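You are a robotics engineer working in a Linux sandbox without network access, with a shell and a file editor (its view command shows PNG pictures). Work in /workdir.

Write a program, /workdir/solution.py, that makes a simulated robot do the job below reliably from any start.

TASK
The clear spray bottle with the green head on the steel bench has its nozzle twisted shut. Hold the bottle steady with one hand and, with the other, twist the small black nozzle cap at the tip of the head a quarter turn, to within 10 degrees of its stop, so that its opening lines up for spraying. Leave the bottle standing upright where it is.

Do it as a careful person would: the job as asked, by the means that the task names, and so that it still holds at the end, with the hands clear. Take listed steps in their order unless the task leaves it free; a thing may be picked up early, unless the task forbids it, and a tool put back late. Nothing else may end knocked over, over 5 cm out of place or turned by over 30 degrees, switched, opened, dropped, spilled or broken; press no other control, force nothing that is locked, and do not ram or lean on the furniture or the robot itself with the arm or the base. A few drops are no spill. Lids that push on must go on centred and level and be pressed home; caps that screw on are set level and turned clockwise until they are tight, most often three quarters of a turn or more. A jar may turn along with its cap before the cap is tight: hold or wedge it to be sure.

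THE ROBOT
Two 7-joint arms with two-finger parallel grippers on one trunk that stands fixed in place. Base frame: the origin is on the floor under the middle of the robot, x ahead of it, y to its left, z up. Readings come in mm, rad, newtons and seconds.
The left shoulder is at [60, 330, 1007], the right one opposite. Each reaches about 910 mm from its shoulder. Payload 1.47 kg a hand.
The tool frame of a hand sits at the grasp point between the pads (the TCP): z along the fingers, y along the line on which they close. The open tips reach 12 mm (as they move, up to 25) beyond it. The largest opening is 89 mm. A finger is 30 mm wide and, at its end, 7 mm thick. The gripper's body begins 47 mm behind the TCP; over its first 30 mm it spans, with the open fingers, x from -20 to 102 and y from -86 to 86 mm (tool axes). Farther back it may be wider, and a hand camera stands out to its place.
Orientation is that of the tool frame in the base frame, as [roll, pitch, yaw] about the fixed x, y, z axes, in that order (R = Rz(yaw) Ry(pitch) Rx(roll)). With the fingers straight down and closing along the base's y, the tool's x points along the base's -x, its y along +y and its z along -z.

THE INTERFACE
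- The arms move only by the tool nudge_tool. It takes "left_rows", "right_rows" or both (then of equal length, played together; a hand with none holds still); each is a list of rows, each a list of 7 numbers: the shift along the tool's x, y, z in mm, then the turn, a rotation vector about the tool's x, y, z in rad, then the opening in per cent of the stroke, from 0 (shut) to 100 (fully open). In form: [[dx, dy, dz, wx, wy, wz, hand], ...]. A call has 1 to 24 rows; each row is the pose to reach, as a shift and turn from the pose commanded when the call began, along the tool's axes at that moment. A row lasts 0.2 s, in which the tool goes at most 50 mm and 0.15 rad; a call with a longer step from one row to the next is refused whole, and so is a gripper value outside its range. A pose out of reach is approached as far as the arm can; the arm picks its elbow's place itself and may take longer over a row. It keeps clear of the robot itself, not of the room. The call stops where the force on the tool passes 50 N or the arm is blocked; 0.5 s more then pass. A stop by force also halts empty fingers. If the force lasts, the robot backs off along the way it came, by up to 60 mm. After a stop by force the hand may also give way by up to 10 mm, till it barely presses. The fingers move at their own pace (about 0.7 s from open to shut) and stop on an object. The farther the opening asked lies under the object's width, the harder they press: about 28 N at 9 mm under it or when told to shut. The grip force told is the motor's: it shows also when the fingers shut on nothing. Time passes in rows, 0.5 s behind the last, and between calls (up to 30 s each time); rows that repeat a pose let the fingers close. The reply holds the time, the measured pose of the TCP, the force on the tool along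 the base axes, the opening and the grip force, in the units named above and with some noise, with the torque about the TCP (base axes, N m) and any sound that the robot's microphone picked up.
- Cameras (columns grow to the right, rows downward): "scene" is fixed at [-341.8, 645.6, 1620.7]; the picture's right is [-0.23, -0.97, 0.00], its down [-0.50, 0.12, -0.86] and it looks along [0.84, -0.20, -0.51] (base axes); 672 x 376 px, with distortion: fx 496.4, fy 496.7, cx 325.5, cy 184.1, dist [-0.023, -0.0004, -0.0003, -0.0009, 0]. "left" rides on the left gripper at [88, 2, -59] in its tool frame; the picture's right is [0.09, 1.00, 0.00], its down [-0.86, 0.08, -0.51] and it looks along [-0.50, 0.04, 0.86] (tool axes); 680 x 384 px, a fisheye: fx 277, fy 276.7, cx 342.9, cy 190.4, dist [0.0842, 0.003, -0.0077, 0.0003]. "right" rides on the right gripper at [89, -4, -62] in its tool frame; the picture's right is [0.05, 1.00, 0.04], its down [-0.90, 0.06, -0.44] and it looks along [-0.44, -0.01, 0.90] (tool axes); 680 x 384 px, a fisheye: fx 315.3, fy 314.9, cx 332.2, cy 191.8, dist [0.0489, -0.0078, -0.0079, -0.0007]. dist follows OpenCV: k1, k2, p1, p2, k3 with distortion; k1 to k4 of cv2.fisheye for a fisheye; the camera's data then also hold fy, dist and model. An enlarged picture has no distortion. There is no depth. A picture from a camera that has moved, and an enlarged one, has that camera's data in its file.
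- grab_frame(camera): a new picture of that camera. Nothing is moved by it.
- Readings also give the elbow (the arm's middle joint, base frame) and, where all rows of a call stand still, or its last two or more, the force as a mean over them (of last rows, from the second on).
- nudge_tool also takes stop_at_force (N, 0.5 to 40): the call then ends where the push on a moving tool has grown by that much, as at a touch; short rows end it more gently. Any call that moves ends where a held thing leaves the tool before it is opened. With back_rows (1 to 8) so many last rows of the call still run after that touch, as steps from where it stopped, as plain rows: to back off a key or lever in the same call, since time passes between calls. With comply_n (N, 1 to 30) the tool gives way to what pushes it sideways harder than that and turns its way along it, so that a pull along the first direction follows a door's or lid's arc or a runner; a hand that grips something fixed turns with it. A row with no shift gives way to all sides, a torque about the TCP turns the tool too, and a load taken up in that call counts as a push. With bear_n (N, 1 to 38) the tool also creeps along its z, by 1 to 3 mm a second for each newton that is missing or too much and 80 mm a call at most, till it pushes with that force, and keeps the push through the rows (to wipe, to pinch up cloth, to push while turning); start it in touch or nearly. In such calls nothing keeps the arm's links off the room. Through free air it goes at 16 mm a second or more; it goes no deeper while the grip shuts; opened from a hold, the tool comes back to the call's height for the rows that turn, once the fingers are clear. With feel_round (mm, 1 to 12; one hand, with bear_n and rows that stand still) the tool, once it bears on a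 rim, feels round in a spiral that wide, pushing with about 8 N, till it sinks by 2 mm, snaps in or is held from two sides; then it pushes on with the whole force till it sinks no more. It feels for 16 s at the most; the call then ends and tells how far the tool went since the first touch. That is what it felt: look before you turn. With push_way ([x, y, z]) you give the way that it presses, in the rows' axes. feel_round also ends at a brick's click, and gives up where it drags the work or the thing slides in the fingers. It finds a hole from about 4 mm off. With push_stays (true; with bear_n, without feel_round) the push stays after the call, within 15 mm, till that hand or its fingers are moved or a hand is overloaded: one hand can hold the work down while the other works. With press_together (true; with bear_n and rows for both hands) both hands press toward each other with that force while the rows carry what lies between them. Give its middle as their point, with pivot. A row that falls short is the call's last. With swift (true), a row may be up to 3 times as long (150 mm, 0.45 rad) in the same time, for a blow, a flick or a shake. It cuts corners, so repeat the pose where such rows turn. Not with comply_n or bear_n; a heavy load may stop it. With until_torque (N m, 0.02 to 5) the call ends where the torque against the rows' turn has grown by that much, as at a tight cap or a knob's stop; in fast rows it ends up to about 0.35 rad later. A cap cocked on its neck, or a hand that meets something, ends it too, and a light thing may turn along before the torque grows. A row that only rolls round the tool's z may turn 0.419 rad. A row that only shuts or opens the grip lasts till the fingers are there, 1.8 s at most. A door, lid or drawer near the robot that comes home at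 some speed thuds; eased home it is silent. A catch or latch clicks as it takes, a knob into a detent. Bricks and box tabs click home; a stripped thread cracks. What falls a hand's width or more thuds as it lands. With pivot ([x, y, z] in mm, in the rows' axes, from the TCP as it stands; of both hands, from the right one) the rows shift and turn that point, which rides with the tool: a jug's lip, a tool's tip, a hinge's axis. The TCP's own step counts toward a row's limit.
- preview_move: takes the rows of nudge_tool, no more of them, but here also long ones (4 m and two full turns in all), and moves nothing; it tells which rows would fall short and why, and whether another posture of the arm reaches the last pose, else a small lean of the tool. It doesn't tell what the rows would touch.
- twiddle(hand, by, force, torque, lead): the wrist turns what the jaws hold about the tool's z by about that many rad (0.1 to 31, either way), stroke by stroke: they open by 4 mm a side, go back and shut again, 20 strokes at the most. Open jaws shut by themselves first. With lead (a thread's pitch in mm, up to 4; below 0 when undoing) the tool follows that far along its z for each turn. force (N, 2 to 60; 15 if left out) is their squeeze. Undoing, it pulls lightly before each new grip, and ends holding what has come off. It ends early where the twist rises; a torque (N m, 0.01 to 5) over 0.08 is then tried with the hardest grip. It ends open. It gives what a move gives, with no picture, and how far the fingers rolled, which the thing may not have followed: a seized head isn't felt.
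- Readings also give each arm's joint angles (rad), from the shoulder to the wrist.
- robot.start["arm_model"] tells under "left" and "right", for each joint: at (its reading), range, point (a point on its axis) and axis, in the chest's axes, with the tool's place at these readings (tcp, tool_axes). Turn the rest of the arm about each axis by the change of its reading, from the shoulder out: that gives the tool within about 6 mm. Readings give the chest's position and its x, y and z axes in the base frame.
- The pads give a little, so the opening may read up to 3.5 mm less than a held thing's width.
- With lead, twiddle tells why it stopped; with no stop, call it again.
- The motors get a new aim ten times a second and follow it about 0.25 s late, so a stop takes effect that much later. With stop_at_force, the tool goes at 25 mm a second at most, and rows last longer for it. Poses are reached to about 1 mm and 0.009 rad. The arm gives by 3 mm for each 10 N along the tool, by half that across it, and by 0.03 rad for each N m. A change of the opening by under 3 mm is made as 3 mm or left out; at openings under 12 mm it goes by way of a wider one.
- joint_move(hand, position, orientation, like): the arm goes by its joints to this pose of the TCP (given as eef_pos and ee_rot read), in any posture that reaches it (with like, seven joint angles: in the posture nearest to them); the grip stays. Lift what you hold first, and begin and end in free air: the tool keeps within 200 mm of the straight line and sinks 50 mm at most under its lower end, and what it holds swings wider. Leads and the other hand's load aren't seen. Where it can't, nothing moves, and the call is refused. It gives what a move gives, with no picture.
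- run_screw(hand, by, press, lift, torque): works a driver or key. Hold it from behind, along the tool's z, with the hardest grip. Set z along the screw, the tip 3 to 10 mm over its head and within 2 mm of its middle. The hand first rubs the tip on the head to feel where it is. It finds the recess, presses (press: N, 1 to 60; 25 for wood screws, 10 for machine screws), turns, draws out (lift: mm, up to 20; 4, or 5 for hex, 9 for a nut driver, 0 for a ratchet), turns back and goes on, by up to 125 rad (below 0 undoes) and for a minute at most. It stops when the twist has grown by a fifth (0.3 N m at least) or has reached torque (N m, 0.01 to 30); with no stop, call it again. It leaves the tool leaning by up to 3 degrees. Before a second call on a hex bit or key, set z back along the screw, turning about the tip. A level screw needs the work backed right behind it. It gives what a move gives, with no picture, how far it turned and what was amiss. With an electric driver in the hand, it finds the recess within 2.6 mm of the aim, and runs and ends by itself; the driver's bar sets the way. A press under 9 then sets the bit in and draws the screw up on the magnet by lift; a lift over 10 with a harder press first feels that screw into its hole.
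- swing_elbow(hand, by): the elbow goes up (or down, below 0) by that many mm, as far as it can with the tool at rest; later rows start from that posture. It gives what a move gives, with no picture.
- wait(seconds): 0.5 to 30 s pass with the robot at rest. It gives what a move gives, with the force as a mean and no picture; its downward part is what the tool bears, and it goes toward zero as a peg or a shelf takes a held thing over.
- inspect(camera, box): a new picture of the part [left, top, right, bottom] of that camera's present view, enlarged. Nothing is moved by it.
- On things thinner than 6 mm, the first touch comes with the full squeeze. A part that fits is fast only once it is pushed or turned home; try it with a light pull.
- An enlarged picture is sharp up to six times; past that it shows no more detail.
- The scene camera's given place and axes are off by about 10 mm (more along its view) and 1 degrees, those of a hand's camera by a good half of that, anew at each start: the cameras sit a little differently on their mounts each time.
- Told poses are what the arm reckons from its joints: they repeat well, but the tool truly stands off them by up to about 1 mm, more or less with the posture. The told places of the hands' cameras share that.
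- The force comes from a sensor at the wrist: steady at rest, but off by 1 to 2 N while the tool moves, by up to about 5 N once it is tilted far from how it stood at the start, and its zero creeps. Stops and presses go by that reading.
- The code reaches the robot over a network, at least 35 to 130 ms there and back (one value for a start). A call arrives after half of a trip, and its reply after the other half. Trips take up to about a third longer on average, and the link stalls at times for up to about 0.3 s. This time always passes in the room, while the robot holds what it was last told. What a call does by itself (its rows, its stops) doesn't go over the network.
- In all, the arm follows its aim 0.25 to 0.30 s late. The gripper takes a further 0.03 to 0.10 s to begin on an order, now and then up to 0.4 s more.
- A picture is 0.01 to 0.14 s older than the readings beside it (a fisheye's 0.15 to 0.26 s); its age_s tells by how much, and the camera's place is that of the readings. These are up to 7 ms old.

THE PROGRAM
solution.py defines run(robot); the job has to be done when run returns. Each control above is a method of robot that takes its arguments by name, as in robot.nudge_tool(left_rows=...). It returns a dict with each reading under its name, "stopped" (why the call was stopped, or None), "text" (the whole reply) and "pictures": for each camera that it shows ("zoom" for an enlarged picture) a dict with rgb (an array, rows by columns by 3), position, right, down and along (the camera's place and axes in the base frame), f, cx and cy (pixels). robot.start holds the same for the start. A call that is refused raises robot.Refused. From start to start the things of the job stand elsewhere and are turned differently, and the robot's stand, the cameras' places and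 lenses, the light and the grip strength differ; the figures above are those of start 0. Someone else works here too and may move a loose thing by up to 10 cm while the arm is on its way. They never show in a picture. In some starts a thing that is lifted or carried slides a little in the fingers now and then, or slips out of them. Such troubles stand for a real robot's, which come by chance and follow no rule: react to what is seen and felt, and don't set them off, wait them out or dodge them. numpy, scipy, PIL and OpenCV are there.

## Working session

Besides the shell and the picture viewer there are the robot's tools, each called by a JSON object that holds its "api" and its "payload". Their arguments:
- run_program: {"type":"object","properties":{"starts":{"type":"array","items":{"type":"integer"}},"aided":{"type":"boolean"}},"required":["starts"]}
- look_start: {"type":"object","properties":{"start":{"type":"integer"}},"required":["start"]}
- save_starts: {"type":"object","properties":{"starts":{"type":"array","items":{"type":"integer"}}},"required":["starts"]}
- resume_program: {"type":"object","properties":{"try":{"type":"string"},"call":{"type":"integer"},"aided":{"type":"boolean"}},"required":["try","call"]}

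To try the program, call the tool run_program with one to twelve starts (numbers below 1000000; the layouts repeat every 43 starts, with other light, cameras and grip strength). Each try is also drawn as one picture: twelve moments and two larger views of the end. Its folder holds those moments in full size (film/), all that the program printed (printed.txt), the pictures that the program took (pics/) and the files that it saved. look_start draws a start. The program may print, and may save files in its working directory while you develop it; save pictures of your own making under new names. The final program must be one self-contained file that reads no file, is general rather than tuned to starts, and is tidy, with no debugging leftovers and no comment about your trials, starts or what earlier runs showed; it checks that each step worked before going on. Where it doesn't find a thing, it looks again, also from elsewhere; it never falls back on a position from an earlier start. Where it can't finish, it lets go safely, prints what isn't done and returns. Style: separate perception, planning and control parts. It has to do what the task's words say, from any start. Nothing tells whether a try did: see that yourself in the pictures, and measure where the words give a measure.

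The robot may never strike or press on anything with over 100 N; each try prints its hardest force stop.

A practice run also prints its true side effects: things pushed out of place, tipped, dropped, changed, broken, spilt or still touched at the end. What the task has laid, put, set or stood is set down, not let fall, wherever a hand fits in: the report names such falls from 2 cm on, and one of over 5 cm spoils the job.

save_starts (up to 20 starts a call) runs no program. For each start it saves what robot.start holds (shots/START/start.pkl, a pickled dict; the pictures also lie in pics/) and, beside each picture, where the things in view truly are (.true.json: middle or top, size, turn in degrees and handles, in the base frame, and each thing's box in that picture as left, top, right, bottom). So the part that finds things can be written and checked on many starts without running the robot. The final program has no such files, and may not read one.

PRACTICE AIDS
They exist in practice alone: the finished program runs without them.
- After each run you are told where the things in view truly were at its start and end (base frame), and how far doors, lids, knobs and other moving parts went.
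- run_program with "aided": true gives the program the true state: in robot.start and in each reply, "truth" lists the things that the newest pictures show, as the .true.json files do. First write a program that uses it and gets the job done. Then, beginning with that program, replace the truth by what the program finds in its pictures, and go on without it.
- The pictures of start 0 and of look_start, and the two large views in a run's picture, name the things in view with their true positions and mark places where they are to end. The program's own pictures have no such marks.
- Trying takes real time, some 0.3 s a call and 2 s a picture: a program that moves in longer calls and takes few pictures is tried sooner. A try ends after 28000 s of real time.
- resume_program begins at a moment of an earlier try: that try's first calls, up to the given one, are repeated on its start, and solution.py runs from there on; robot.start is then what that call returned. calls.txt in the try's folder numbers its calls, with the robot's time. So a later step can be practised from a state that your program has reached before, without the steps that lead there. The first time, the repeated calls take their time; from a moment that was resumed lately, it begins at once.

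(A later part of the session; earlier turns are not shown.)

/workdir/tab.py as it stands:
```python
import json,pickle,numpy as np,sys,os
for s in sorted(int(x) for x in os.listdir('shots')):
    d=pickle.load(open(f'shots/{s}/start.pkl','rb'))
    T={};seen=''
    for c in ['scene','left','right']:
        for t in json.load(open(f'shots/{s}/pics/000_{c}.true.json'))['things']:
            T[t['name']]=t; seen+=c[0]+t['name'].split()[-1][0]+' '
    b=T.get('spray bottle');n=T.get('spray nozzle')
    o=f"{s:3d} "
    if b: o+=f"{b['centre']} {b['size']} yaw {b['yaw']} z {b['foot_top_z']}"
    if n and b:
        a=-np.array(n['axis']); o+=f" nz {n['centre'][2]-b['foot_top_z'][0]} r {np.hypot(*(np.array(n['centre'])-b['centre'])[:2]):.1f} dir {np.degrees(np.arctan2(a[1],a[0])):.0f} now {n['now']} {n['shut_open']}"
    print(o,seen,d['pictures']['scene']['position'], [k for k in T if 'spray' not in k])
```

View /workdir/v/z.png

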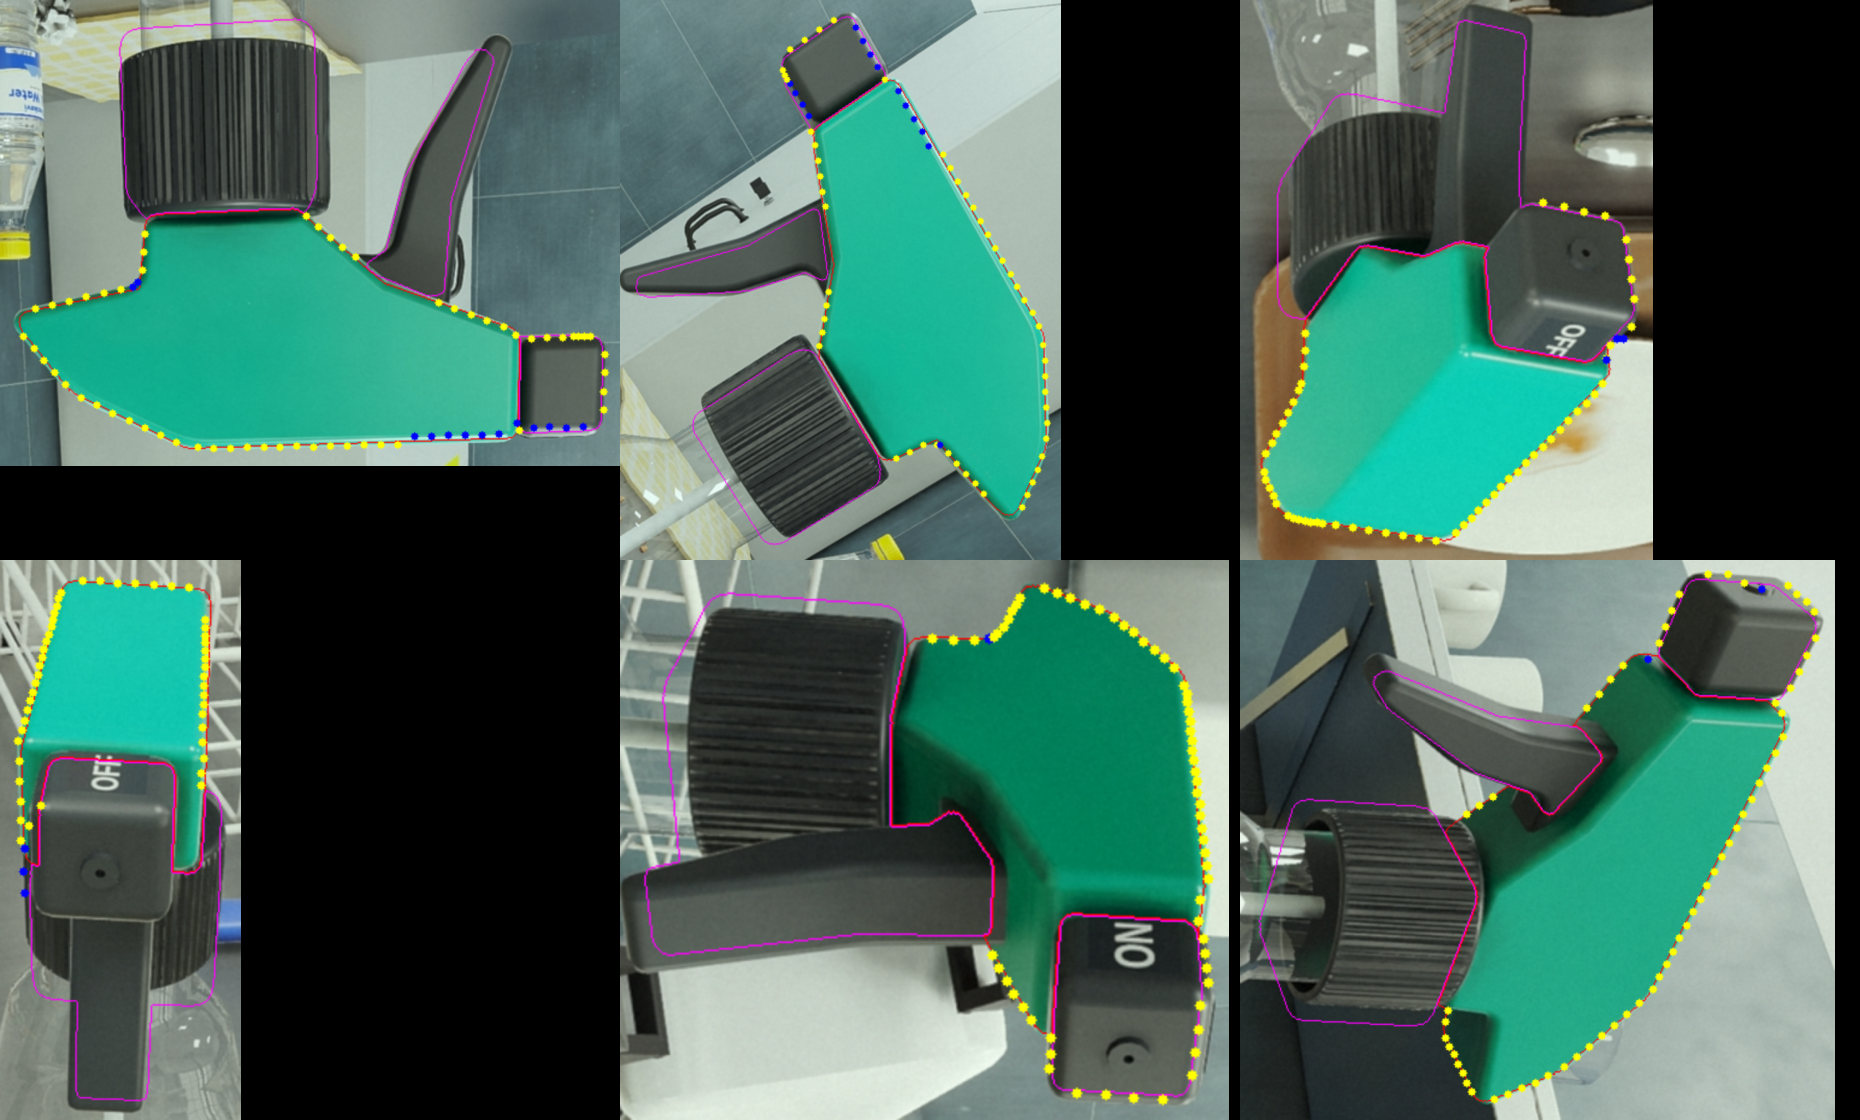

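```bash
cd /workdir && ls -la . dev runs && cat dev/p_head.py && cat dev/p_perc.py
```

```text
.:
total 48
drwxr-xr-x  8 agent agent 4096 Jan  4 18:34 .
drwxr-xr-x 22 root  root  4096 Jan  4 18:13 ..
drwxr-xr-x  2 agent agent 4096 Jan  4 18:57 dev
-rw-r--r--  1 agent agent  863 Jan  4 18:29 mont.py
drwxr-xr-x  2 agent agent 4096 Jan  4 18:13 pics
drwxr-xr-x 12 agent agent 4096 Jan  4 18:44 runs
drwxr-xr-x 62 agent agent 4096 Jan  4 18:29 shots
-rw-r--r--  1 agent agent 6241 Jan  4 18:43 solution.py
drwxr-xr-x  3 agent agent 4096 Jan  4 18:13 start0
-rw-r--r--  1 agent agent  814 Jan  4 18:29 tab.py
drwxr-xr-x  2 agent agent 4096 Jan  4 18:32 v

dev:
total 80
drwxr-xr-x 2 agent agent  4096 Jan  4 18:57 .
drwxr-xr-x 8 agent agent  4096 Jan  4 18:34 ..
-rw-r--r-- 1 agent agent  2449 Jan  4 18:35 common.py
-rw-r--r-- 1 agent agent  1838 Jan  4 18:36 e1.py
-rw-r--r-- 1 agent agent   543 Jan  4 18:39 e2.py
-rw-r--r-- 1 agent agent  1953 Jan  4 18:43 e3.py
-rw-r--r-- 1 agent agent  1008 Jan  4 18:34 feas.py
-rw-r--r-- 1 agent agent  2096 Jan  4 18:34 kin.py
-rwxr-xr-x 1 agent agent   111 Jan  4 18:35 mk.sh
-rw-r--r-- 1 agent agent   945 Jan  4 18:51 p_head.py
-rw-r--r-- 1 agent agent 10240 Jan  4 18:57 p_perc.py
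-rw-r--r-- 1 agent agent   660 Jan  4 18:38 sheet.py
-rw-r--r-- 1 agent agent  1259 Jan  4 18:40 t1.py
-rw-r--r-- 1 agent agent  1530 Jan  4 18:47 t2.py
-rw-r--r-- 1 agent agent  1382 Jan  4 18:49 t3.py
-rw-r--r-- 1 agent agent  1196 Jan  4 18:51 t4.py
-rw-r--r-- 1 agent agent  2429 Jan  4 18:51 t5.py
-rw-r--r-- 1 agent agent   542 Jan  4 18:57 t6.py

runs:
total 48
drwxr-xr-x 12 agent agent 4096 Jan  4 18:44 .
drwxr-xr-x  8 agent agent 4096 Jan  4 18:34 ..
drwxr-xr-x  3 agent agent 4096 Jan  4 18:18 002_start1
drwxr-xr-x  4 agent agent 4096 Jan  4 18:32 005_start1
drwxr-xr-x  4 agent agent 4096 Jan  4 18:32 005_start30
drwxr-xr-x  4 agent agent 4096 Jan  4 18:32 005_start37
drwxr-xr-x  4 agent agent 4096 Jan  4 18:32 005_start9
drwxr-xr-x  4 agent agent 4096 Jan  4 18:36 006_start33
drwxr-xr-x  4 agent agent 4096 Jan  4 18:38 007_start33
drwxr-xr-x  4 agent agent 4096 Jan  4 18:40 008_start33
drwxr-xr-x  4 agent agent 4096 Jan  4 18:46 009_start12
drwxr-xr-x  4 agent agent 4096 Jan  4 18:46 009_start38
"""Twist the nozzle cap of a spray bottle open while the other hand holds the bottle.

Lengths are in mm and angles in rad, in the robot's base frame unless told otherwise.
"""
from dataclasses import dataclass, replace
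from itertools import product

import cv2
import numpy as np
from scipy.ndimage import gaussian_filter1d
from scipy.optimize import least_squares
from scipy.spatial.transform import Rotation

DEG = np.pi / 180
UP = np.array([0.0, 0.0, 1.0])
HANDS = ("left", "right")
CAMERAS = HANDS + ("scene",)


class Trouble(Exception):
    """A step did not work."""


def unit(vectors):
    return vectors / np.linalg.norm(vectors, axis=-1, keepdims=True)


def level(heading):
    """The level unit vector with this heading."""
    return np.array([np.cos(heading), np.sin(heading), 0.0])


def wrap(angle):
    return (angle + np.pi) % (2 * np.pi) - np.pi


def rotation(vector):
    return Rotation.from_rotvec(vector).as_matrix()


class Prism:
    """A side profile (x, z; anticlockwise), drawn out along y and padded by a rounding radius."""

    def __init__(self, profile, half_width, rounding):
        self.rounding = rounding
        ring = np.insert(np.array(profile, float), 1, 0.0, axis=1)
        across = np.array([0.0, 1.0, 0.0])
        self.sides = np.array([ring - half_width * across, ring + half_width * across])
        normals = np.cross(across, unit(np.roll(ring, -1, axis=0) - ring))
        edges = []
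        for i, normal in enumerate(normals):
            for side, outward in zip(self.sides, (-across, across)):
                edges.append((side[i], side[(i + 1) % len(ring)], normal, outward))
            if np.cross(normals[i - 1], normal)[1] < 0:
                edges.append((*self.sides[:, i], normal, normals[i - 1]))
        samples = []
        for a, b, *faces in edges:
            count = max(1, round(np.linalg.norm(b - a) / 2.5))
            samples += [(a + (b - a) * (k + 0.5) / count, unit(b - a), *faces) for k in range(count)]
        self.samples = np.array(samples)

    def rim(self, eye):
        """Edge points on the outline as seen from eye: the points, their edges' ways, the ways out."""
        points, ways, first, second = self.samples.transpose(1, 0, 2)
        sight = unit(points - eye)
        seen = (first * sight).sum(1) * (second * sight).sum(1) < 0
        seen &= np.abs((ways * sight).sum(1)) < 0.97
        outward = unit(np.cross(sight, ways))
        sign = np.sign((outward * (first + second)).sum(1))[:, None]
        return points[seen], (sign * ways)[seen], (sign * outward)[seen]

    def draw(self, mask, project, pixels_per_mm, value):
        near, far = (np.round(16 * project(side)).astype(np.int32) for side in self.sides)
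        walls = [np.array([near[i - 1], near[i], far[i], far[i - 1]]) for i in range(len(near))]
        faces = [near, far] + walls
        for face in faces:
            cv2.fillPoly(mask, [face], value, shift=4)
        thickness = max(1, int(2 * self.rounding * pixels_per_mm))
        cv2.polylines(mask, faces, True, value, thickness, shift=4)


SHROUD = Prism([(41.4, 5.8), (-6.3, 5.7), (-22.8, -3.1), (-29.7, -12.6), (-11.3, -15.4), (-9.9, -25.8),
                (10.2, -25.6), (22.5, -14.7), (41.4, -7.3)], 8.8, 1.75)
CAP = Prism([(54.6, 5.6), (44.8, 5.6), (44.8, -5.6), (54.6, -5.6)], 5.6, 1.5)
TRIGGER = Prism([(32, -15), (23, -19), (26, -21), (29, -32), (38, -48), (39, -47), (33, -28)], 4.0, 1.0)
COLLAR = Prism([(11, -31), (-11, -31), (-11, -50), (11, -50)], 11.0, 3.0)


class View:
    """A picture with its camera's geometry."""

    def __init__(self, camera, picture):
        self.camera = camera
        self.rgb = np.ascontiguousarray(picture["rgb"], np.uint8)
        self.eye = np.array(picture["position"], float)
        self.axes = np.column_stack([picture[name] for name in ("right", "down", "along")])
        self.focal = np.array([picture["f"], picture.get("fy", picture["f"])])
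        self.centre = np.array([picture["cx"], picture["cy"]])
        angles = np.linspace(0, 1.4, 2000)
        if picture.get("model") == "fisheye":
            radii = angles * np.polyval([*picture["dist"][::-1], 1], angles ** 2)
        else:
            radii = np.tan(angles)
        self.lens = angles, radii

    def project(self, points):
        local = (points - self.eye) @ self.axes
        aside = np.linalg.norm(local[..., :2], axis=-1, keepdims=True) + 1e-9
        radius = np.interp(np.arctan2(aside, local[..., 2:]), *self.lens)
        return self.centre + self.focal * radius * local[..., :2] / aside

    def rays(self, pixels):
        flat = (pixels - self.centre) / self.focal
        radius = np.linalg.norm(flat, axis=-1, keepdims=True) + 1e-9
        angle = np.interp(radius, *self.lens[::-1])
        return np.concatenate([np.sin(angle) * flat / radius, np.cos(angle)], -1) @ self.axes.T


def greenness(rgb):
    """How much each pixel has of the head's blue-green, nearly whatever the light on it."""
    red, green, blue = np.moveaxis(rgb.astype(np.float32), -1, 0)
    lead = np.minimum(np.minimum(green - red, 3 * (green - blue) + 0.5 * (green - red)), 3 * (blue - red))
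    return lead / np.sqrt(green + red + 20)


def green_patches(rgb, threshold, least):
    """Masks of the blue-green patches of at least so many pixels, the largest first."""
    mask = (cv2.GaussianBlur(greenness(rgb), (0, 0), 0.8) > threshold).astype(np.uint8)
    _, labels, stats, _ = cv2.connectedComponentsWithStats(mask)
    areas = stats[1:, cv2.CC_STAT_AREA]
    return [labels == i + 1 for i in np.argsort(-areas) if areas[i] >= least]


def centroid(mask):
    moments = cv2.moments(mask.astype(np.uint8), True)
    return np.array([moments["m10"], moments["m01"]]) / max(moments["m00"], 1)


def head_axes(fit):
    """The head's axes for a fit [x, y, z, heading, lean about x, lean about y]."""
    return rotation([fit[4], fit[5], 0]) @ rotation(fit[3] * UP)


def render(view, fit, shrink=1, dark_on_top=False):
    """The head as the view would show it: 1 where it is green, 2 where it is black."""
    axes = head_axes(fit)
    eye = (view.eye - fit[:3]) @ axes
    mask = np.zeros(view.rgb[::shrink, ::shrink].shape[:2], np.uint8)
    in_front = [(COLLAR, eye[2] < -28), (TRIGGER, eye[0] > 2 * eye[2] + 60), (CAP, eye[0] > 43)]
    layers = [(part, 2) for part, ahead in in_front if not ahead] + [(SHROUD, 1)]
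    layers += [(part, 2) for part, ahead in in_front if ahead or dark_on_top]
    for part, value in layers:
        part.draw(mask, lambda points: view.project(points @ axes.T + fit[:3]) / shrink,
                  view.focal[0] / np.linalg.norm(eye) / shrink, value)
    return mask


def rough_fits(view, shrink=3):
    """Poses of the head whose green part covers one of the picture's green patches, the best first."""
    small = cv2.blur(view.rgb, (shrink, shrink))[::shrink, ::shrink]
    patches = []
    for threshold in (3.0, 4.5, 1.8):
        for patch in green_patches(small, threshold, 120)[:2]:
            if all((patch & known).sum() < 0.9 * (patch | known).sum() for known in patches):
                patches.append(patch)
    found = []
    for patch in patches:
        way, scored = view.rays(centroid(patch) * shrink), []
        place = view.eye + way * view.focal[0] / shrink * np.sqrt(1800 / patch.sum())
        for heading in np.arange(-10, 360, 10) * DEG:
            green = render(view, np.r_[place, heading, 0, 0], shrink) == 1
            if not green.any():
                break
            distance = np.linalg.norm(place - view.eye) * np.sqrt(green.sum() / patch.sum())
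            aim = unit(place - view.eye) + way - view.rays(centroid(green) * shrink)
            place = view.eye + unit(aim) * max(distance, 90)
            fit = np.r_[place, heading, 0, 0]
            green = render(view, fit, shrink) == 1
            scored.append(((green & patch).sum() / (green | patch).sum(), fit))
        scored = scored[1:]
        found += [item for i, item in enumerate(scored)
                  if item[0] >= max(0.65, scored[i - 1][0], scored[(i + 1) % len(scored)][0])]
    return [fit for _, fit in sorted(found, key=lambda item: -item[0])[:4]]


@dataclass
class Outline:
    """Rays that graze the head, each with the rounded edge of the model that it grazes."""
    view: View
    rays: np.ndarray
    points: np.ndarray
    ways: np.ndarray
    radii: np.ndarray
    expected: int

    def misses(self, fit, scale=1.0, mount=np.zeros(6)):
        """How far each ray passes outside its edge, if the camera is off by mount (shift, turn)."""
        axes = head_axes(fit)
        eye = (self.view.eye + self.view.axes @ mount[:3] - fit[:3]) @ axes / scale
        rays = self.rays @ rotation(self.view.axes @ mount[3:]).T @ axes
        return ((eye - self.points) * unit(np.cross(rays, self.ways))).sum(1) - self.radii


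def trace_outline(view, fit, reach):
    """Finds the colour steps that lie within reach of the outline that the fit predicts."""
    axes = head_axes(fit)
    eye = (view.eye - fit[:3]) @ axes
    drawn = render(view, fit, dark_on_top=True)
    colours = np.sqrt(cv2.GaussianBlur(view.rgb.astype(np.float32), (0, 0), 1.0))
    steps = np.arange(-reach, reach + 0.01, 0.1)
    found, expected = [], 0

    def pixels_of(points):
        return view.project(points @ axes.T + fit[:3]).astype(np.float32)

    for part in (SHROUD, CAP):
        points, ways, outward = part.rim(eye)
        beyond = pixels_of(points + (part.rounding + 1.5) * outward)[None]
        free = cv2.remap(drawn, beyond, None, cv2.INTER_NEAREST, borderValue=1)[0] == 0
        if not free.any():
            continue
        points, ways, outward = points[free], ways[free], outward[free]
        lines = pixels_of(points[:, None] + (part.rounding + steps)[:, None] * outward[:, None])
        profiles = cv2.remap(colours, lines, None, cv2.INTER_LINEAR, borderMode=cv2.BORDER_REPLICATE)
        if part is SHROUD:
            slopes = -gaussian_filter1d(greenness(profiles ** 2), 2.5, axis=1, order=1)
        else:
            slopes = np.linalg.norm(gaussian_filter1d(profiles, 2.5, axis=1, order=1), axis=2)
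        best = np.argmax(slopes * (1 - 0.5 * (steps / reach) ** 2), axis=1)
        index = np.flatnonzero(slopes[np.arange(len(best)), best] > 0.13)
        found.append((view.rays(lines[index, best[index]]), points[index], ways[index],
                      np.full(len(index), part.rounding)))
        expected += len(points)
    if sum(len(rays) for rays, *_ in found) < 20:
        return None
    return Outline(view, *(np.concatenate(column) for column in zip(*found)), expected)


def refine_fit(view, fit):
    """Draws a rough fit onto the picture's edges; gives the share of the outline met, the fit, the outline."""
    for reach in (6.0, 4.0, 2.5, 1.5):
        outline = trace_outline(view, fit, reach)
        if outline is None:
            return 0.0, fit, None
        fit = least_squares(lambda x: np.r_[outline.misses(x), x[4:] / (2 * DEG)], fit, loss="soft_l1",
                            f_scale=reach / 8, x_scale=[1, 1, 1, DEG, DEG, DEG], max_nfev=15).x
    return (np.abs(outline.misses(fit)) < 0.6).sum() / outline.expected, fit, outline
```

```bash
cd /workdir && cat dev/kin.py && cat dev/common.py && cat dev/e1.py && cat dev/mk.sh && python3 tab.py
```

```text
import numpy as np, pickle, json
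from scipy.spatial.transform import Rotation as Rot
def skew(a): return np.array([[0,-a[2],a[1]],[a[2],0,-a[0]],[-a[1],a[0],0]])
class Arm:
    def __init__(s,start,side):
        m=start['arm_model'][side]; C=np.array(start['chest axes']).T; c=np.array(start['chest position'])
        s.q0=np.array(m['at']); s.lo,s.hi=np.array(m['range']).T
        s.pt=np.array(m['point'])@C.T+c; ax=np.array(m['axis'])@C.T; s.ax=ax/np.linalg.norm(ax,axis=1)[:,None]
        s.tcp=C@m['tcp']+c; s.R=Rot.from_matrix(C@np.array(m['tool_axes']).T).as_matrix()
        s.K=np.array([skew(a) for a in s.ax]); s.K2=s.K@s.K
    def fk(s,q):
        q=np.atleast_2d(q); n=len(q); R=np.tile(np.eye(3),(n,1,1)); t=np.zeros((n,3)); P=[];A=[]
        for j in range(7):
            p=R@s.pt[j]+t; P.append(p); A.append(R@s.ax[j])
            d=(q[:,j]-s.q0[j])[:,None,None]
            R=R@(np.eye(3)+np.sin(d)*s.K[j]+(1-np.cos(d))*s.K2[j]); t=p-R@s.pt[j]
        return R@s.tcp+t,R@s.R,np.stack(P,1),np.stack(A,1)
    def ik(s,p,R,q,it=60,margin=0.1):
        q=np.array(q,float)
        for i in range(it+1):
            pp,RR,P,A=s.fk(q)
            e=np.hstack([(p-pp)/300,Rot.from_matrix(R@RR.transpose(0,2,1)).as_rotvec()])
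            if i==it: break
            J=np.concatenate([np.cross(A,pp[:,None]-P)/300,A],2)
            dq=(J@np.linalg.solve(J.transpose(0,2,1)@J+0.002*np.eye(6),e[:,:,None]))[:,:,0]
            dq*=np.minimum(1,0.4/(np.abs(dq).max(1,keepdims=True)+1e-9))
            q=np.clip(q+dq,s.lo+margin,s.hi-margin)
        return q,np.linalg.norm(e,axis=1)
def truth(s):
    T={}
    for c in ['scene','left','right']:
        for t in json.load(open(f'/workdir/shots/{s}/pics/000_{c}.true.json'))['things']: T[t['name']]=t
    return T
def start(s): return pickle.load(open(f'/workdir/shots/{s}/start.pkl','rb'))
def tool(yaw,pitch,roll):
    # z heading yaw, pitched down; roll 0: camera (x) up
    B=np.array([[0,0,1.],[0,-1,0],[1,0,0]])
    return Rot.from_euler('ZY',[yaw,pitch],degrees=True).as_matrix()@B@Rot.from_euler('z',roll,degrees=True).as_matrix()
class Bot:
    def __init__(s,robot):
        s.r=robot; s.last=robot.start; s.arm={k:Arm(robot.start,k) for k in('left','right')} if 'arm_model' in robot.start else None
        s.grip={k:min(100,robot.start[k+'_opening']/0.888) for k in('left','right')}
    def upd(s,R,tag='',h=None):
        if 'left_eef_pos' in R: s.last=R
        for k in ([h] if h else []):
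            print(tag,k,'t',R['time_s'],R[k+'_eef_pos'],'F',R[k+'_contact_force'],'T',R[k+'_wrist_torque'],'op',R[k+'_opening'],R[k+'_gripper_force'],'q',R[k+'_joint angles'],'stop',R['stopped'])
        return R
    def pose(s,h): return np.array(s.last[h+'_eef_pos']),Rot.from_euler('xyz',s.last[h+'_ee_rot']).as_matrix()
    def q(s,h): return np.array(s.last[h+'_joint angles'])
    def sol(s,h,p,R):
        rng=np.random.default_rng(0); a=s.arm[h]
        q=rng.uniform([-1,-.8,-1,.5,-3,-1.4,-3],[1.3,1,1,2.5,3,2.5,3],(200,7)); q[0]=s.q(h)
        q,e=a.ik(p,R,q,margin=0.2); q=q[e<2e-3]
        c=np.linalg.norm((q-s.q(h))*[2,2,2,1,.7,.7,.4],axis=1)
        return q[np.argmin(c)]
    def jm(s,h,p,R):
        q=s.sol(h,p,R); print('like',q.round(2))
        return s.upd(s.r.joint_move(hand=h,position=list(map(float,p)),orientation=Rot.from_matrix(R).as_euler('xyz').tolist(),like=q.tolist()),'jm',h)
    def line(s,h,p,R,grip=None,step=30,turn=0.12,**kw):
        p0,R0=s.pose(h); d=R0.T@(p-p0); w=Rot.from_matrix(R0.T@R).as_rotvec()
        if grip is not None: s.grip[h]=grip
        n=int(max(1,np.ceil(np.linalg.norm(d)/step),np.ceil(np.linalg.norm(w)/turn)))
        rows=[[*map(float,d*i/n),*map(float,w*i/n),s.grip[h]] for i in range(1,min(n,24)+1)]
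        r=s.upd(s.r.nudge_tool(**{h+'_rows':rows},**kw),'line',h)
        return s.line(h,p,R,grip,step,turn,**kw) if n>24 and not r['stopped'] else r
    def setgrip(s,h,g):
        s.grip[h]=g
        return s.upd(s.r.nudge_tool(**{h+'_rows':[[0]*6+[g]]*3}),'grip',h)
def proj(p,X):
    d=np.array(X)-p['position']; x,y,z=d@p['right'],d@p['down'],d@p['along']
    if p.get('model')=='fisheye':
        r=np.hypot(x,y);t=np.arctan2(r,z);k=p['dist'];td=t*(1+k[0]*t**2+k[1]*t**4+k[2]*t**6+k[3]*t**8)
        return p['cx']+p['f']*td*x/r,p['cy']+p['fy']*td*y/r,p['f']/np.linalg.norm(d)
    return p['cx']+p['f']*x/z, p['cy']+p['f']*y/z, p['f']/z
def zoom(robot,cam,p,X,r):
    u,v,k=proj(p,X);w=r*k
    R=robot.inspect(camera=cam,box=[int(max(0,u-w)),int(max(0,v-w)),int(min(671,u+w)),int(min(375,v+w))])
    return R
def run(robot):
    B=Bot(robot); T={t['name']:t for t in robot.start['truth']}
    b=T['spray bottle'];n=T['spray nozzle'];c=np.array(b['centre']);N=np.array(n['centre']);yaw=b['yaw'];nd=yaw+123.7
    Rh=tool(yaw,0,0); Rt=tool(nd+180,0,0)
    r=B.jm('right',c-Rh[:,2]*130,Rh)
    B.jm('left',N-Rt[:,2]*120,Rt)
    r=B.line('right',c-Rh[:,2]*80,Rh)
    r=B.line('left',N-Rt[:,2]*70,Rt)
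    z=zoom(robot,'left',robot.grab_frame(camera='left')['pictures']['left'],N,30); print({k:(v if k!='rgb' else v.shape) for k,v in z['pictures']['zoom'].items()})
    print(robot.preview_move(right_rows=[[0,0,70,0,0,0,100]])['text'])
    B.line('right',c-Rh[:,2]*10,Rh,stop_at_force=4)
    B.setgrip('right',65)
    r=B.setgrip('right',45); print(r['truth'])
    pv=robot.preview_move(left_rows=[[0,0,50,0,0,0,30],[0,0,50,0,0,1.6,30],[0,0,50,0,0,3.1,30],[-150,0,50,0,0,3.1,30],[0,0,1050,0,0,3.1,30]]);print(pv)
    r=B.line('left',N-Rt[:,2]*45,Rt,grip=33)
    zoom(robot,'left',robot.grab_frame(camera='left')['pictures']['left'],N,30)
    r=B.line('left',N-Rt[:,2]*21,Rt,stop_at_force=4)
    zoom(robot,'left',robot.grab_frame(camera='left')['pictures']['left'],N,30)
    r=B.setgrip('left',0); print(r['truth'])
    zoom(robot,'left',robot.grab_frame(camera='left')['pictures']['left'],N,30)
    for i in range(7):
        r=B.upd(robot.nudge_tool(left_rows=[[0,0,0,0,0,0.233*k/3,0] for k in (1,2,3,3,3)],until_torque=0.6),'turn','left'); print([t.get('now') for t in r['truth']], r['right_contact_force'],r['right_wrist_torque'],r['text'][-150:])
    zoom(robot,'left',robot.grab_frame(camera='left')['pictures']['left'],N,30)
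    B.setgrip('left',33)
    r=B.line('left',N-Rt[:,2]*70,B.pose('left')[1])
    zoom(robot,'left',robot.grab_frame(camera='left')['pictures']['left'],N,30)
    B.setgrip('right',100)
    B.line('right',c-Rh[:,2]*120,Rh)
#!/bin/bash
cd /workdir/dev; (sed '/^def truth/,/^def start/d' kin.py; cat common.py; cat $1) > ../solution.py
  0 [525.0, 857.0, 939.0] [82.0, 45.0, 239.0] yaw 106.0 z [819.0, 1058.0] nz 270.0 r 49.7 dir -131 now 0.0 [0.0, 90.0] sb sn lb ln rb rn  [-341.8  645.6 1620.7] []
  1 [748.0, 137.0, 931.0] [82.0, 45.0, 237.0] yaw 14.0 z [813.0, 1050.0] nz 267.0 r 49.6 dir 138 now 0.0 [0.0, 90.0] sb sn st sh lb ln lt lh rb rn rt rh  [ 739.5 -572.  1309.5] []
  2 [564.0, 130.0, 1020.0] [90.0, 49.0, 261.0] yaw 21.0 z [890.0, 1150.0] nz 294.0 r 53.8 dir 145 now 0.0 [0.0, 90.0] sb sn st sh lb ln lt lh rb rn rt rh  [ 1025.2 -1440.7  2264.3] []
  3 [793.0, 24.0, 925.0] [81.0, 44.0, 235.0] yaw 52.0 z [807.0, 1042.0] nz 265.0 r 49.2 dir 176 now 0.0 [0.0, 90.0] sb sn st lb ln lt rb rn rt  [ 291.9  474.  1692.2] []
  4 [469.0, -321.0, 931.0] [81.0, 45.0, 236.0] yaw -82.0 z [813.0, 1049.0] nz 267.0 r 48.9 dir 41 now 0.0 [0.0, 90.0] sb sn sh st sb ss sc lb ln lh lt lb ls lc rb rn rh rt rb rs rc  [1226.7 -218.6 1737.9] ['dryer start button', 'sponge', 'clean paper cup']
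  5 [792.0, -59.0, 913.0] [80.0, 44.0, 234.0] yaw -14.0 z [796.0, 1029.0] nz 264.0 r 48.1 dir 110 now 0.0 [0.0, 90.0] sb sn lb ln rb rn  [ 403.8 -858.5 1855.5] []
  6 [824.0, -81.0, 938.0] [83.0, 45.0, 240.0] yaw 57.0 z [818.0, 1058.0] nz 271.0 r 50.0 dir -179 now 0.0 [0.0, 90.0] sb sn lb ln rb rn  [ 172.3  376.9 1635.8] []
  7 [781.0, 124.0, 917.0] [80.0, 44.0, 232.0] yaw -43.0 z [801.0, 1033.0] nz 263.0 r 48.7 dir 81 now 0.0 [0.0, 90.0] sb sn lb ln rb rn  [   2.6 -597.  1902.9] []
  8 [559.0, -30.0, 1041.0] [92.0, 50.0, 266.0] yaw -8.0 z [908.0, 1175.0] nz 301.0 r 55.5 dir 116 now 0.0 [0.0, 90.0] sb sn sh st lb ln lh lt rb rn rh rt  [ 588.6  891.  1769. ] []
  9 [681.0, 43.0, 936.0] [82.0, 45.0, 239.0] yaw 39.0 z [817.0, 1055.0] nz 269.0 r 49.3 dir 162 now 0.0 [0.0, 90.0] sb sn st sh lb ln lt lh rb rn rt rh  [ 385.3  663.7 1521.4] []
 10 [588.0, -73.0, 1035.0] [91.0, 50.0, 265.0] yaw 66.0 z [903.0, 1167.0] nz 299.0 r 54.7 dir -170 now 0.0 [0.0, 90.0] sb sn st sh lb ln lt lh rb rn rt rh  [-608.4 1431.7 2038.3] []
 11 [547.0, -91.0, 920.0] [80.0, 44.0, 233.0] yaw -25.0 z [804.0, 1037.0] nz 263.0 r 48.7 dir 99 now 0.0 [0.0, 90.0] sb sn st sh lb ln lt lh rb rn rt rh  [ 986.3  493.5 1727.8] []
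 12 [705.0, -199.0, 908.0] [79.0, 43.0, 230.0] yaw -16.0 z [794.0, 1023.0] nz 259.0 r 48.4 dir 108 now 0.0 [0.0, 90.0] sb sn sh st lb ln lh lt rb rn rh rt  [ 337.4 -922.5 1850.6] []
 13 [654.0, -106.0, 918.0] [80.0, 44.0, 231.0] yaw 27.0 z [803.0, 1034.0] nz 261.0 r 47.9 dir 151 now 0.0 [0.0, 90.0] sb sn st sh lb ln lt lh rb rn rt rh  [ 400.2  557.1 1504.5] []
 14 [823.0, 41.0, 931.0] [82.0, 45.0, 239.0] yaw 55.0 z [812.0, 1050.0] nz 269.0 r 50.0 dir 179 now 0.0 [0.0, 90.0] sb sn lb ln rb rn  [ 271.1  588.6 1606.6] []
 15 [755.0, 68.0, 1042.0] [91.0, 50.0, 263.0] yaw 95.0 z [911.0, 1174.0] nz 297.0 r 54.7 dir -141 now 0.0 [0.0, 90.0] sb sn lb ln rb rn  [ 865.1  535.3 1711. ] []
 16 [582.0, 18.0, 914.0] [81.0, 44.0, 234.0] yaw 100.0 z [797.0, 1031.0] nz 265.0 r 48.1 dir -136 now 0.0 [0.0, 90.0] sb sn sh lb ln lh rb rn rh  [ 467.5  660.1 1908.1] []
 17 [388.0, -176.0, 1013.0] [89.0, 49.0, 259.0] yaw 10.0 z [883.0, 1143.0] nz 293.0 r 53.0 dir 134 now 0.0 [0.0, 90.0] sb sn sh st lb ln lh lt rb rn rh rt  [ 586.7 1463.7 2290. ] []
 18 [764.0, 51.0, 1038.0] [90.0, 49.0, 261.0] yaw -24.0 z [908.0, 1169.0] nz 294.0 r 53.8 dir 100 now 0.0 [0.0, 90.0] sb sn lb ln rb rn  [ 370.3 -608.6 1629.7] []
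 19 [703.0, -166.0, 928.0] [82.0, 45.0, 237.0] yaw -52.0 z [809.0, 1047.0] nz 269.0 r 48.4 dir 71 now 0.0 [0.0, 90.0] sb sn st sh lb ln lt lh rb rn rt rh  [ 127.8 -589.3 1614.6] []
 20 [680.0, 14.0, 1045.0] [90.0, 50.0, 263.0] yaw 58.0 z [914.0, 1177.0] nz 297.0 r 55.0 dir -178 now 0.0 [0.0, 90.0] sb sn st sh lb ln lt lh rb rn rt rh  [ 130.4  641.1 1523.1] []
 21 [786.0, -15.0, 919.0] [80.0, 44.0, 231.0] yaw 10.0 z [803.0, 1034.0] nz 261.0 r 48.1 dir 134 now 0.0 [0.0, 90.0] sb sn lb ln rb rn  [ 257.7  618.1 1522.6] []
 22 [812.0, 40.0, 1005.0] [89.0, 49.0, 257.0] yaw 78.0 z [876.0, 1133.0] nz 291.0 r 52.9 dir -158 now 0.0 [0.0, 90.0] sb sn lb ln rb rn  [  59.7  651.4 1350. ] []
 23 [769.0, 76.0, 948.0] [83.0, 45.0, 240.0] yaw -60.0 z [828.0, 1068.0] nz 271.0 r 49.2 dir 64 now 0.0 [0.0, 90.0] sb sn lb ln rb rn  [1368.1  750.9 1443.8] []
 24 [663.0, -219.0, 909.0] [79.0, 43.0, 229.0] yaw 20.0 z [795.0, 1024.0] nz 259.0 r 48.0 dir 144 now 0.0 [0.0, 90.0] sb sn st sh lb ln lt lh rb rn rt rh  [ 496.5  409.8 1564.5] []
 25 [634.0, -121.0, 1050.0] [92.0, 50.0, 266.0] yaw 34.0 z [917.0, 1183.0] nz 300.0 r 55.2 dir 158 now 0.0 [0.0, 90.0] sb sn st sh lb ln lt lh rb rn rt rh  [ 587.9  951.8 1578.8] []
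 26 [731.0, 69.0, 923.0] [81.0, 44.0, 234.0] yaw -18.0 z [805.0, 1040.0] nz 265.0 r 48.8 dir 106 now 0.0 [0.0, 90.0] sb sn lb ln rb rn  [1034.6  831.8 1675.3] []
 27 [819.0, -35.0, 903.0] [79.0, 43.0, 228.0] yaw -36.0 z [788.0, 1017.0] nz 258.0 r 48.0 dir 88 now 0.0 [0.0, 90.0] sb sn lb ln rb rn  [ 133.3 -550.9 1518.2] []
 28 [694.0, -99.0, 1006.0] [87.0, 48.0, 254.0] yaw -53.0 z [879.0, 1133.0] nz 287.0 r 52.8 dir 71 now 0.0 [0.0, 90.0] sb sn sh st lb ln lh lt rb rn rh rt  [1109.2  226.6 1495.6] []
 29 [729.0, -137.0, 920.0] [80.0, 44.0, 233.0] yaw 89.0 z [803.0, 1036.0] nz 263.0 r 48.3 dir -147 now 0.0 [0.0, 90.0] sb sn st sh lb ln lt lh rb rn rt rh  [1681.6  462.9 1823.6] []
 30 [611.0, -127.0, 932.0] [81.0, 45.0, 236.0] yaw 87.0 z [815.0, 1050.0] nz 266.0 r 48.9 dir -149 now 0.0 [0.0, 90.0] sb sn st sh lb ln lt lh rb rn rt rh  [1271.2  481.5 1369.3] []
 31 [749.0, -25.0, 929.0] [81.0, 44.0, 234.0] yaw 75.0 z [812.0, 1046.0] nz 265.0 r 48.7 dir -161 now 0.0 [0.0, 90.0] sb sn st sh lb ln lt lh rb rn rt rh  [-268.6  768.  2114.8] []
 32 [697.0, 17.0, 1037.0] [90.0, 50.0, 262.0] yaw -17.0 z [906.0, 1168.0] nz 296.0 r 53.8 dir 108 now 0.0 [0.0, 90.0] sb sn sh st lb ln lh lt rb rn rh rt  [1028.2 1185.4 1997.6] []
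 33 [727.0, -24.0, 1046.0] [91.0, 50.0, 265.0] yaw 37.0 z [913.0, 1178.0] nz 299.0 r 55.0 dir 161 now 0.0 [0.0, 90.0] sb sn st sh lb ln lt lh rb rn rt rh  [ 203.4  631.6 1538.1] []
 34 [699.0, -94.0, 902.0] [79.0, 44.0, 231.0] yaw 2.0 z [786.0, 1017.0] nz 261.0 r 48.0 dir 126 now 0.0 [0.0, 90.0] sb sn sh st lb ln lh lt rb rn rh rt  [ 617.8  511.5 1527.5] []
 35 [741.0, 159.0, 920.0] [80.0, 44.0, 233.0] yaw 80.0 z [804.0, 1037.0] nz 263.0 r 48.3 dir -157 now 0.0 [0.0, 90.0] sb sn lb ln rb rn  [  72.5  535.1 1613.3] []
 36 [589.0, -169.0, 915.0] [80.0, 44.0, 232.0] yaw 42.0 z [800.0, 1031.0] nz 261.0 r 47.5 dir 167 now 0.0 [0.0, 90.0] sb sn st sh lb ln lt lh rb rn rt rh  [ 154.7  432.1 1493.2] []
 37 [644.0, 81.0, 1032.0] [90.0, 50.0, 262.0] yaw 50.0 z [901.0, 1163.0] nz 296.0 r 54.3 dir 174 now 0.0 [0.0, 90.0] sb sn st sh lb ln lt lh rb rn rt rh  [ 885.6 -500.4 1386.9] []
 38 [656.0, -5.0, 1032.0] [91.0, 50.0, 263.0] yaw -12.0 z [901.0, 1164.0] nz 297.0 r 54.8 dir 112 now 0.0 [0.0, 90.0] sb sn st sh lb ln lt lh rb rn rt rh  [1104.4  841.6 1394.9] []
 39 [591.0, -136.0, 999.0] [88.0, 48.0, 255.0] yaw -58.0 z [872.0, 1126.0] nz 287.0 r 52.4 dir 66 now 0.0 [0.0, 90.0] sb sn sh st lb ln lh lt rb rn rh rt  [  85.7 -622.5 1570.8] []
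 40 [617.0, -158.0, 1028.0] [89.0, 49.0, 259.0] yaw 36.0 z [899.0, 1158.0] nz 292.0 r 54.1 dir 160 now 0.0 [0.0, 90.0] sb sn st sh lb ln lt lh rb rn rt rh  [ 416.7  565.5 1483.4] []
 41 [587.0, -13.0, 1012.0] [89.0, 49.0, 259.0] yaw 17.0 z [882.0, 1142.0] nz 293.0 r 54.0 dir 140 now 0.0 [0.0, 90.0] sb sn st sh lb ln lt lh rb rn rt rh  [  73.9 1148.7 2051.7] []
 42 [736.0, -74.0, 1033.0] [91.0, 50.0, 265.0] yaw -12.0 z [901.0, 1165.0] nz 298.0 r 54.8 dir 112 now 0.0 [0.0, 90.0] sb sn lb ln rb rn  [ 996.7 1586.1 2290.4] []
 43 [525.0, 857.0, 939.0] [82.0, 45.0, 239.0] yaw 106.0 z [819.0, 1058.0] nz 270.0 r 49.7 dir -131 now 0.0 [0.0, 90.0] sb sn lb ln rb rn  [-323.3  567.6 1724.6] []
 44 [748.0, 137.0, 931.0] [82.0, 45.0, 237.0] yaw 14.0 z [813.0, 1050.0] nz 267.0 r 49.6 dir 138 now 0.0 [0.0, 90.0] sb sn lb ln rb rn  [ 642.   753.1 1492.7] []
 45 [564.0, 130.0, 1020.0] [90.0, 49.0, 261.0] yaw 21.0 z [890.0, 1150.0] nz 294.0 r 53.8 dir 145 now 0.0 [0.0, 90.0] sb sn sh st lb ln lh lt rb rn rh rt  [ 683.3 -504.4 1463.8] []
 46 [793.0, 24.0, 925.0] [81.0, 44.0, 235.0] yaw 52.0 z [807.0, 1042.0] nz 265.0 r 49.2 dir 176 now 0.0 [0.0, 90.0] sb sn lb ln rb rn  [ 162.6  549.9 1597.8] []
 47 [469.0, -321.0, 931.0] [81.0, 45.0, 236.0] yaw -82.0 z [813.0, 1049.0] nz 267.0 r 48.9 dir 41 now 0.0 [0.0, 90.0] sb sn sh st lb ln lh lt rb rn rh rt  [-172.4 -588.  1478.5] []
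 48 [792.0, -59.0, 913.0] [80.0, 44.0, 234.0] yaw -14.0 z [796.0, 1029.0] nz 264.0 r 48.1 dir 110 now 0.0 [0.0, 90.0] sb sn lb ln rb rn  [1011.5  448.9 1469.5] []
 49 [824.0, -81.0, 938.0] [83.0, 45.0, 240.0] yaw 57.0 z [818.0, 1058.0] nz 271.0 r 50.0 dir -179 now 0.0 [0.0, 90.0] sb sn lb ln rb rn  [ 292.2  510.1 1660.2] []
 50 [781.0, 124.0, 917.0] [80.0, 44.0, 232.0] yaw -43.0 z [801.0, 1033.0] nz 263.0 r 48.7 dir 81 now 0.0 [0.0, 90.0] sb sn lb ln rb rn  [ 551.1 -561.3 1560.1] []
 51 [559.0, -30.0, 1041.0] [92.0, 50.0, 266.0] yaw -8.0 z [908.0, 1175.0] nz 301.0 r 55.5 dir 116 now 0.0 [0.0, 90.0] sb sn st sh lb ln lt lh rb rn rt rh  [ 781.1  542.9 1442.4] []
 52 [681.0, 43.0, 936.0] [82.0, 45.0, 239.0] yaw 39.0 z [817.0, 1055.0] nz 269.0 r 49.3 dir 162 now 0.0 [0.0, 90.0] sb sn st sh lb ln lt lh rb rn rt rh  [ 238.5  506.5 1634.9] []
 53 [588.0, -73.0, 1035.0] [91.0, 50.0, 265.0] yaw 66.0 z [903.0, 1167.0] nz 299.0 r 54.7 dir -170 now 0.0 [0.0, 90.0] sb sn st sh lb ln lt lh rb rn rt rh  [-357.7 1060.7 1778.6] []
 54 [547.0, -91.0, 920.0] [80.0, 44.0, 233.0] yaw -25.0 z [804.0, 1037.0] nz 263.0 r 48.7 dir 99 now 0.0 [0.0, 90.0] sb sn sh st lb ln lh lt rb rn rh rt  [ 206.1 -583.8 1552.8] []
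 55 [705.0, -199.0, 908.0] [79.0, 43.0, 230.0] yaw -16.0 z [794.0, 1023.0] nz 259.0 r 48.4 dir 108 now 0.0 [0.0, 90.0] sb sn st sh lb ln lt lh rb rn rt rh  [ 887.8  313.1 1507.6] []
 56 [654.0, -106.0, 918.0] [80.0, 44.0, 231.0] yaw 27.0 z [803.0, 1034.0] nz 261.0 r 47.9 dir 151 now 0.0 [0.0, 90.0] sb sn st sh lb ln lt lh rb rn rt rh  [ 621.7 -724.8 1357.1] []
 57 [823.0, 41.0, 931.0] [82.0, 45.0, 239.0] yaw 55.0 z [812.0, 1050.0] nz 269.0 r 50.0 dir 179 now 0.0 [0.0, 90.0] sb sn lb ln rb rn  [ 279.6  585.4 1656.6] []
 58 [755.0, 68.0, 1042.0] [91.0, 50.0, 263.0] yaw 95.0 z [911.0, 1174.0] nz 297.0 r 54.7 dir -141 now 0.0 [0.0, 90.0] sb sn lb ln rb rn  [1251.7   81.5 1383.7] []
 59 [582.0, 18.0, 914.0] [81.0, 44.0, 234.0] yaw 100.0 z [797.0, 1031.0] nz 265.0 r 48.1 dir -136 now 0.0 [0.0, 90.0] sb sn sh st lb ln lh lt rb rn rh rt  [-144.8 -800.  1384.5] []
```

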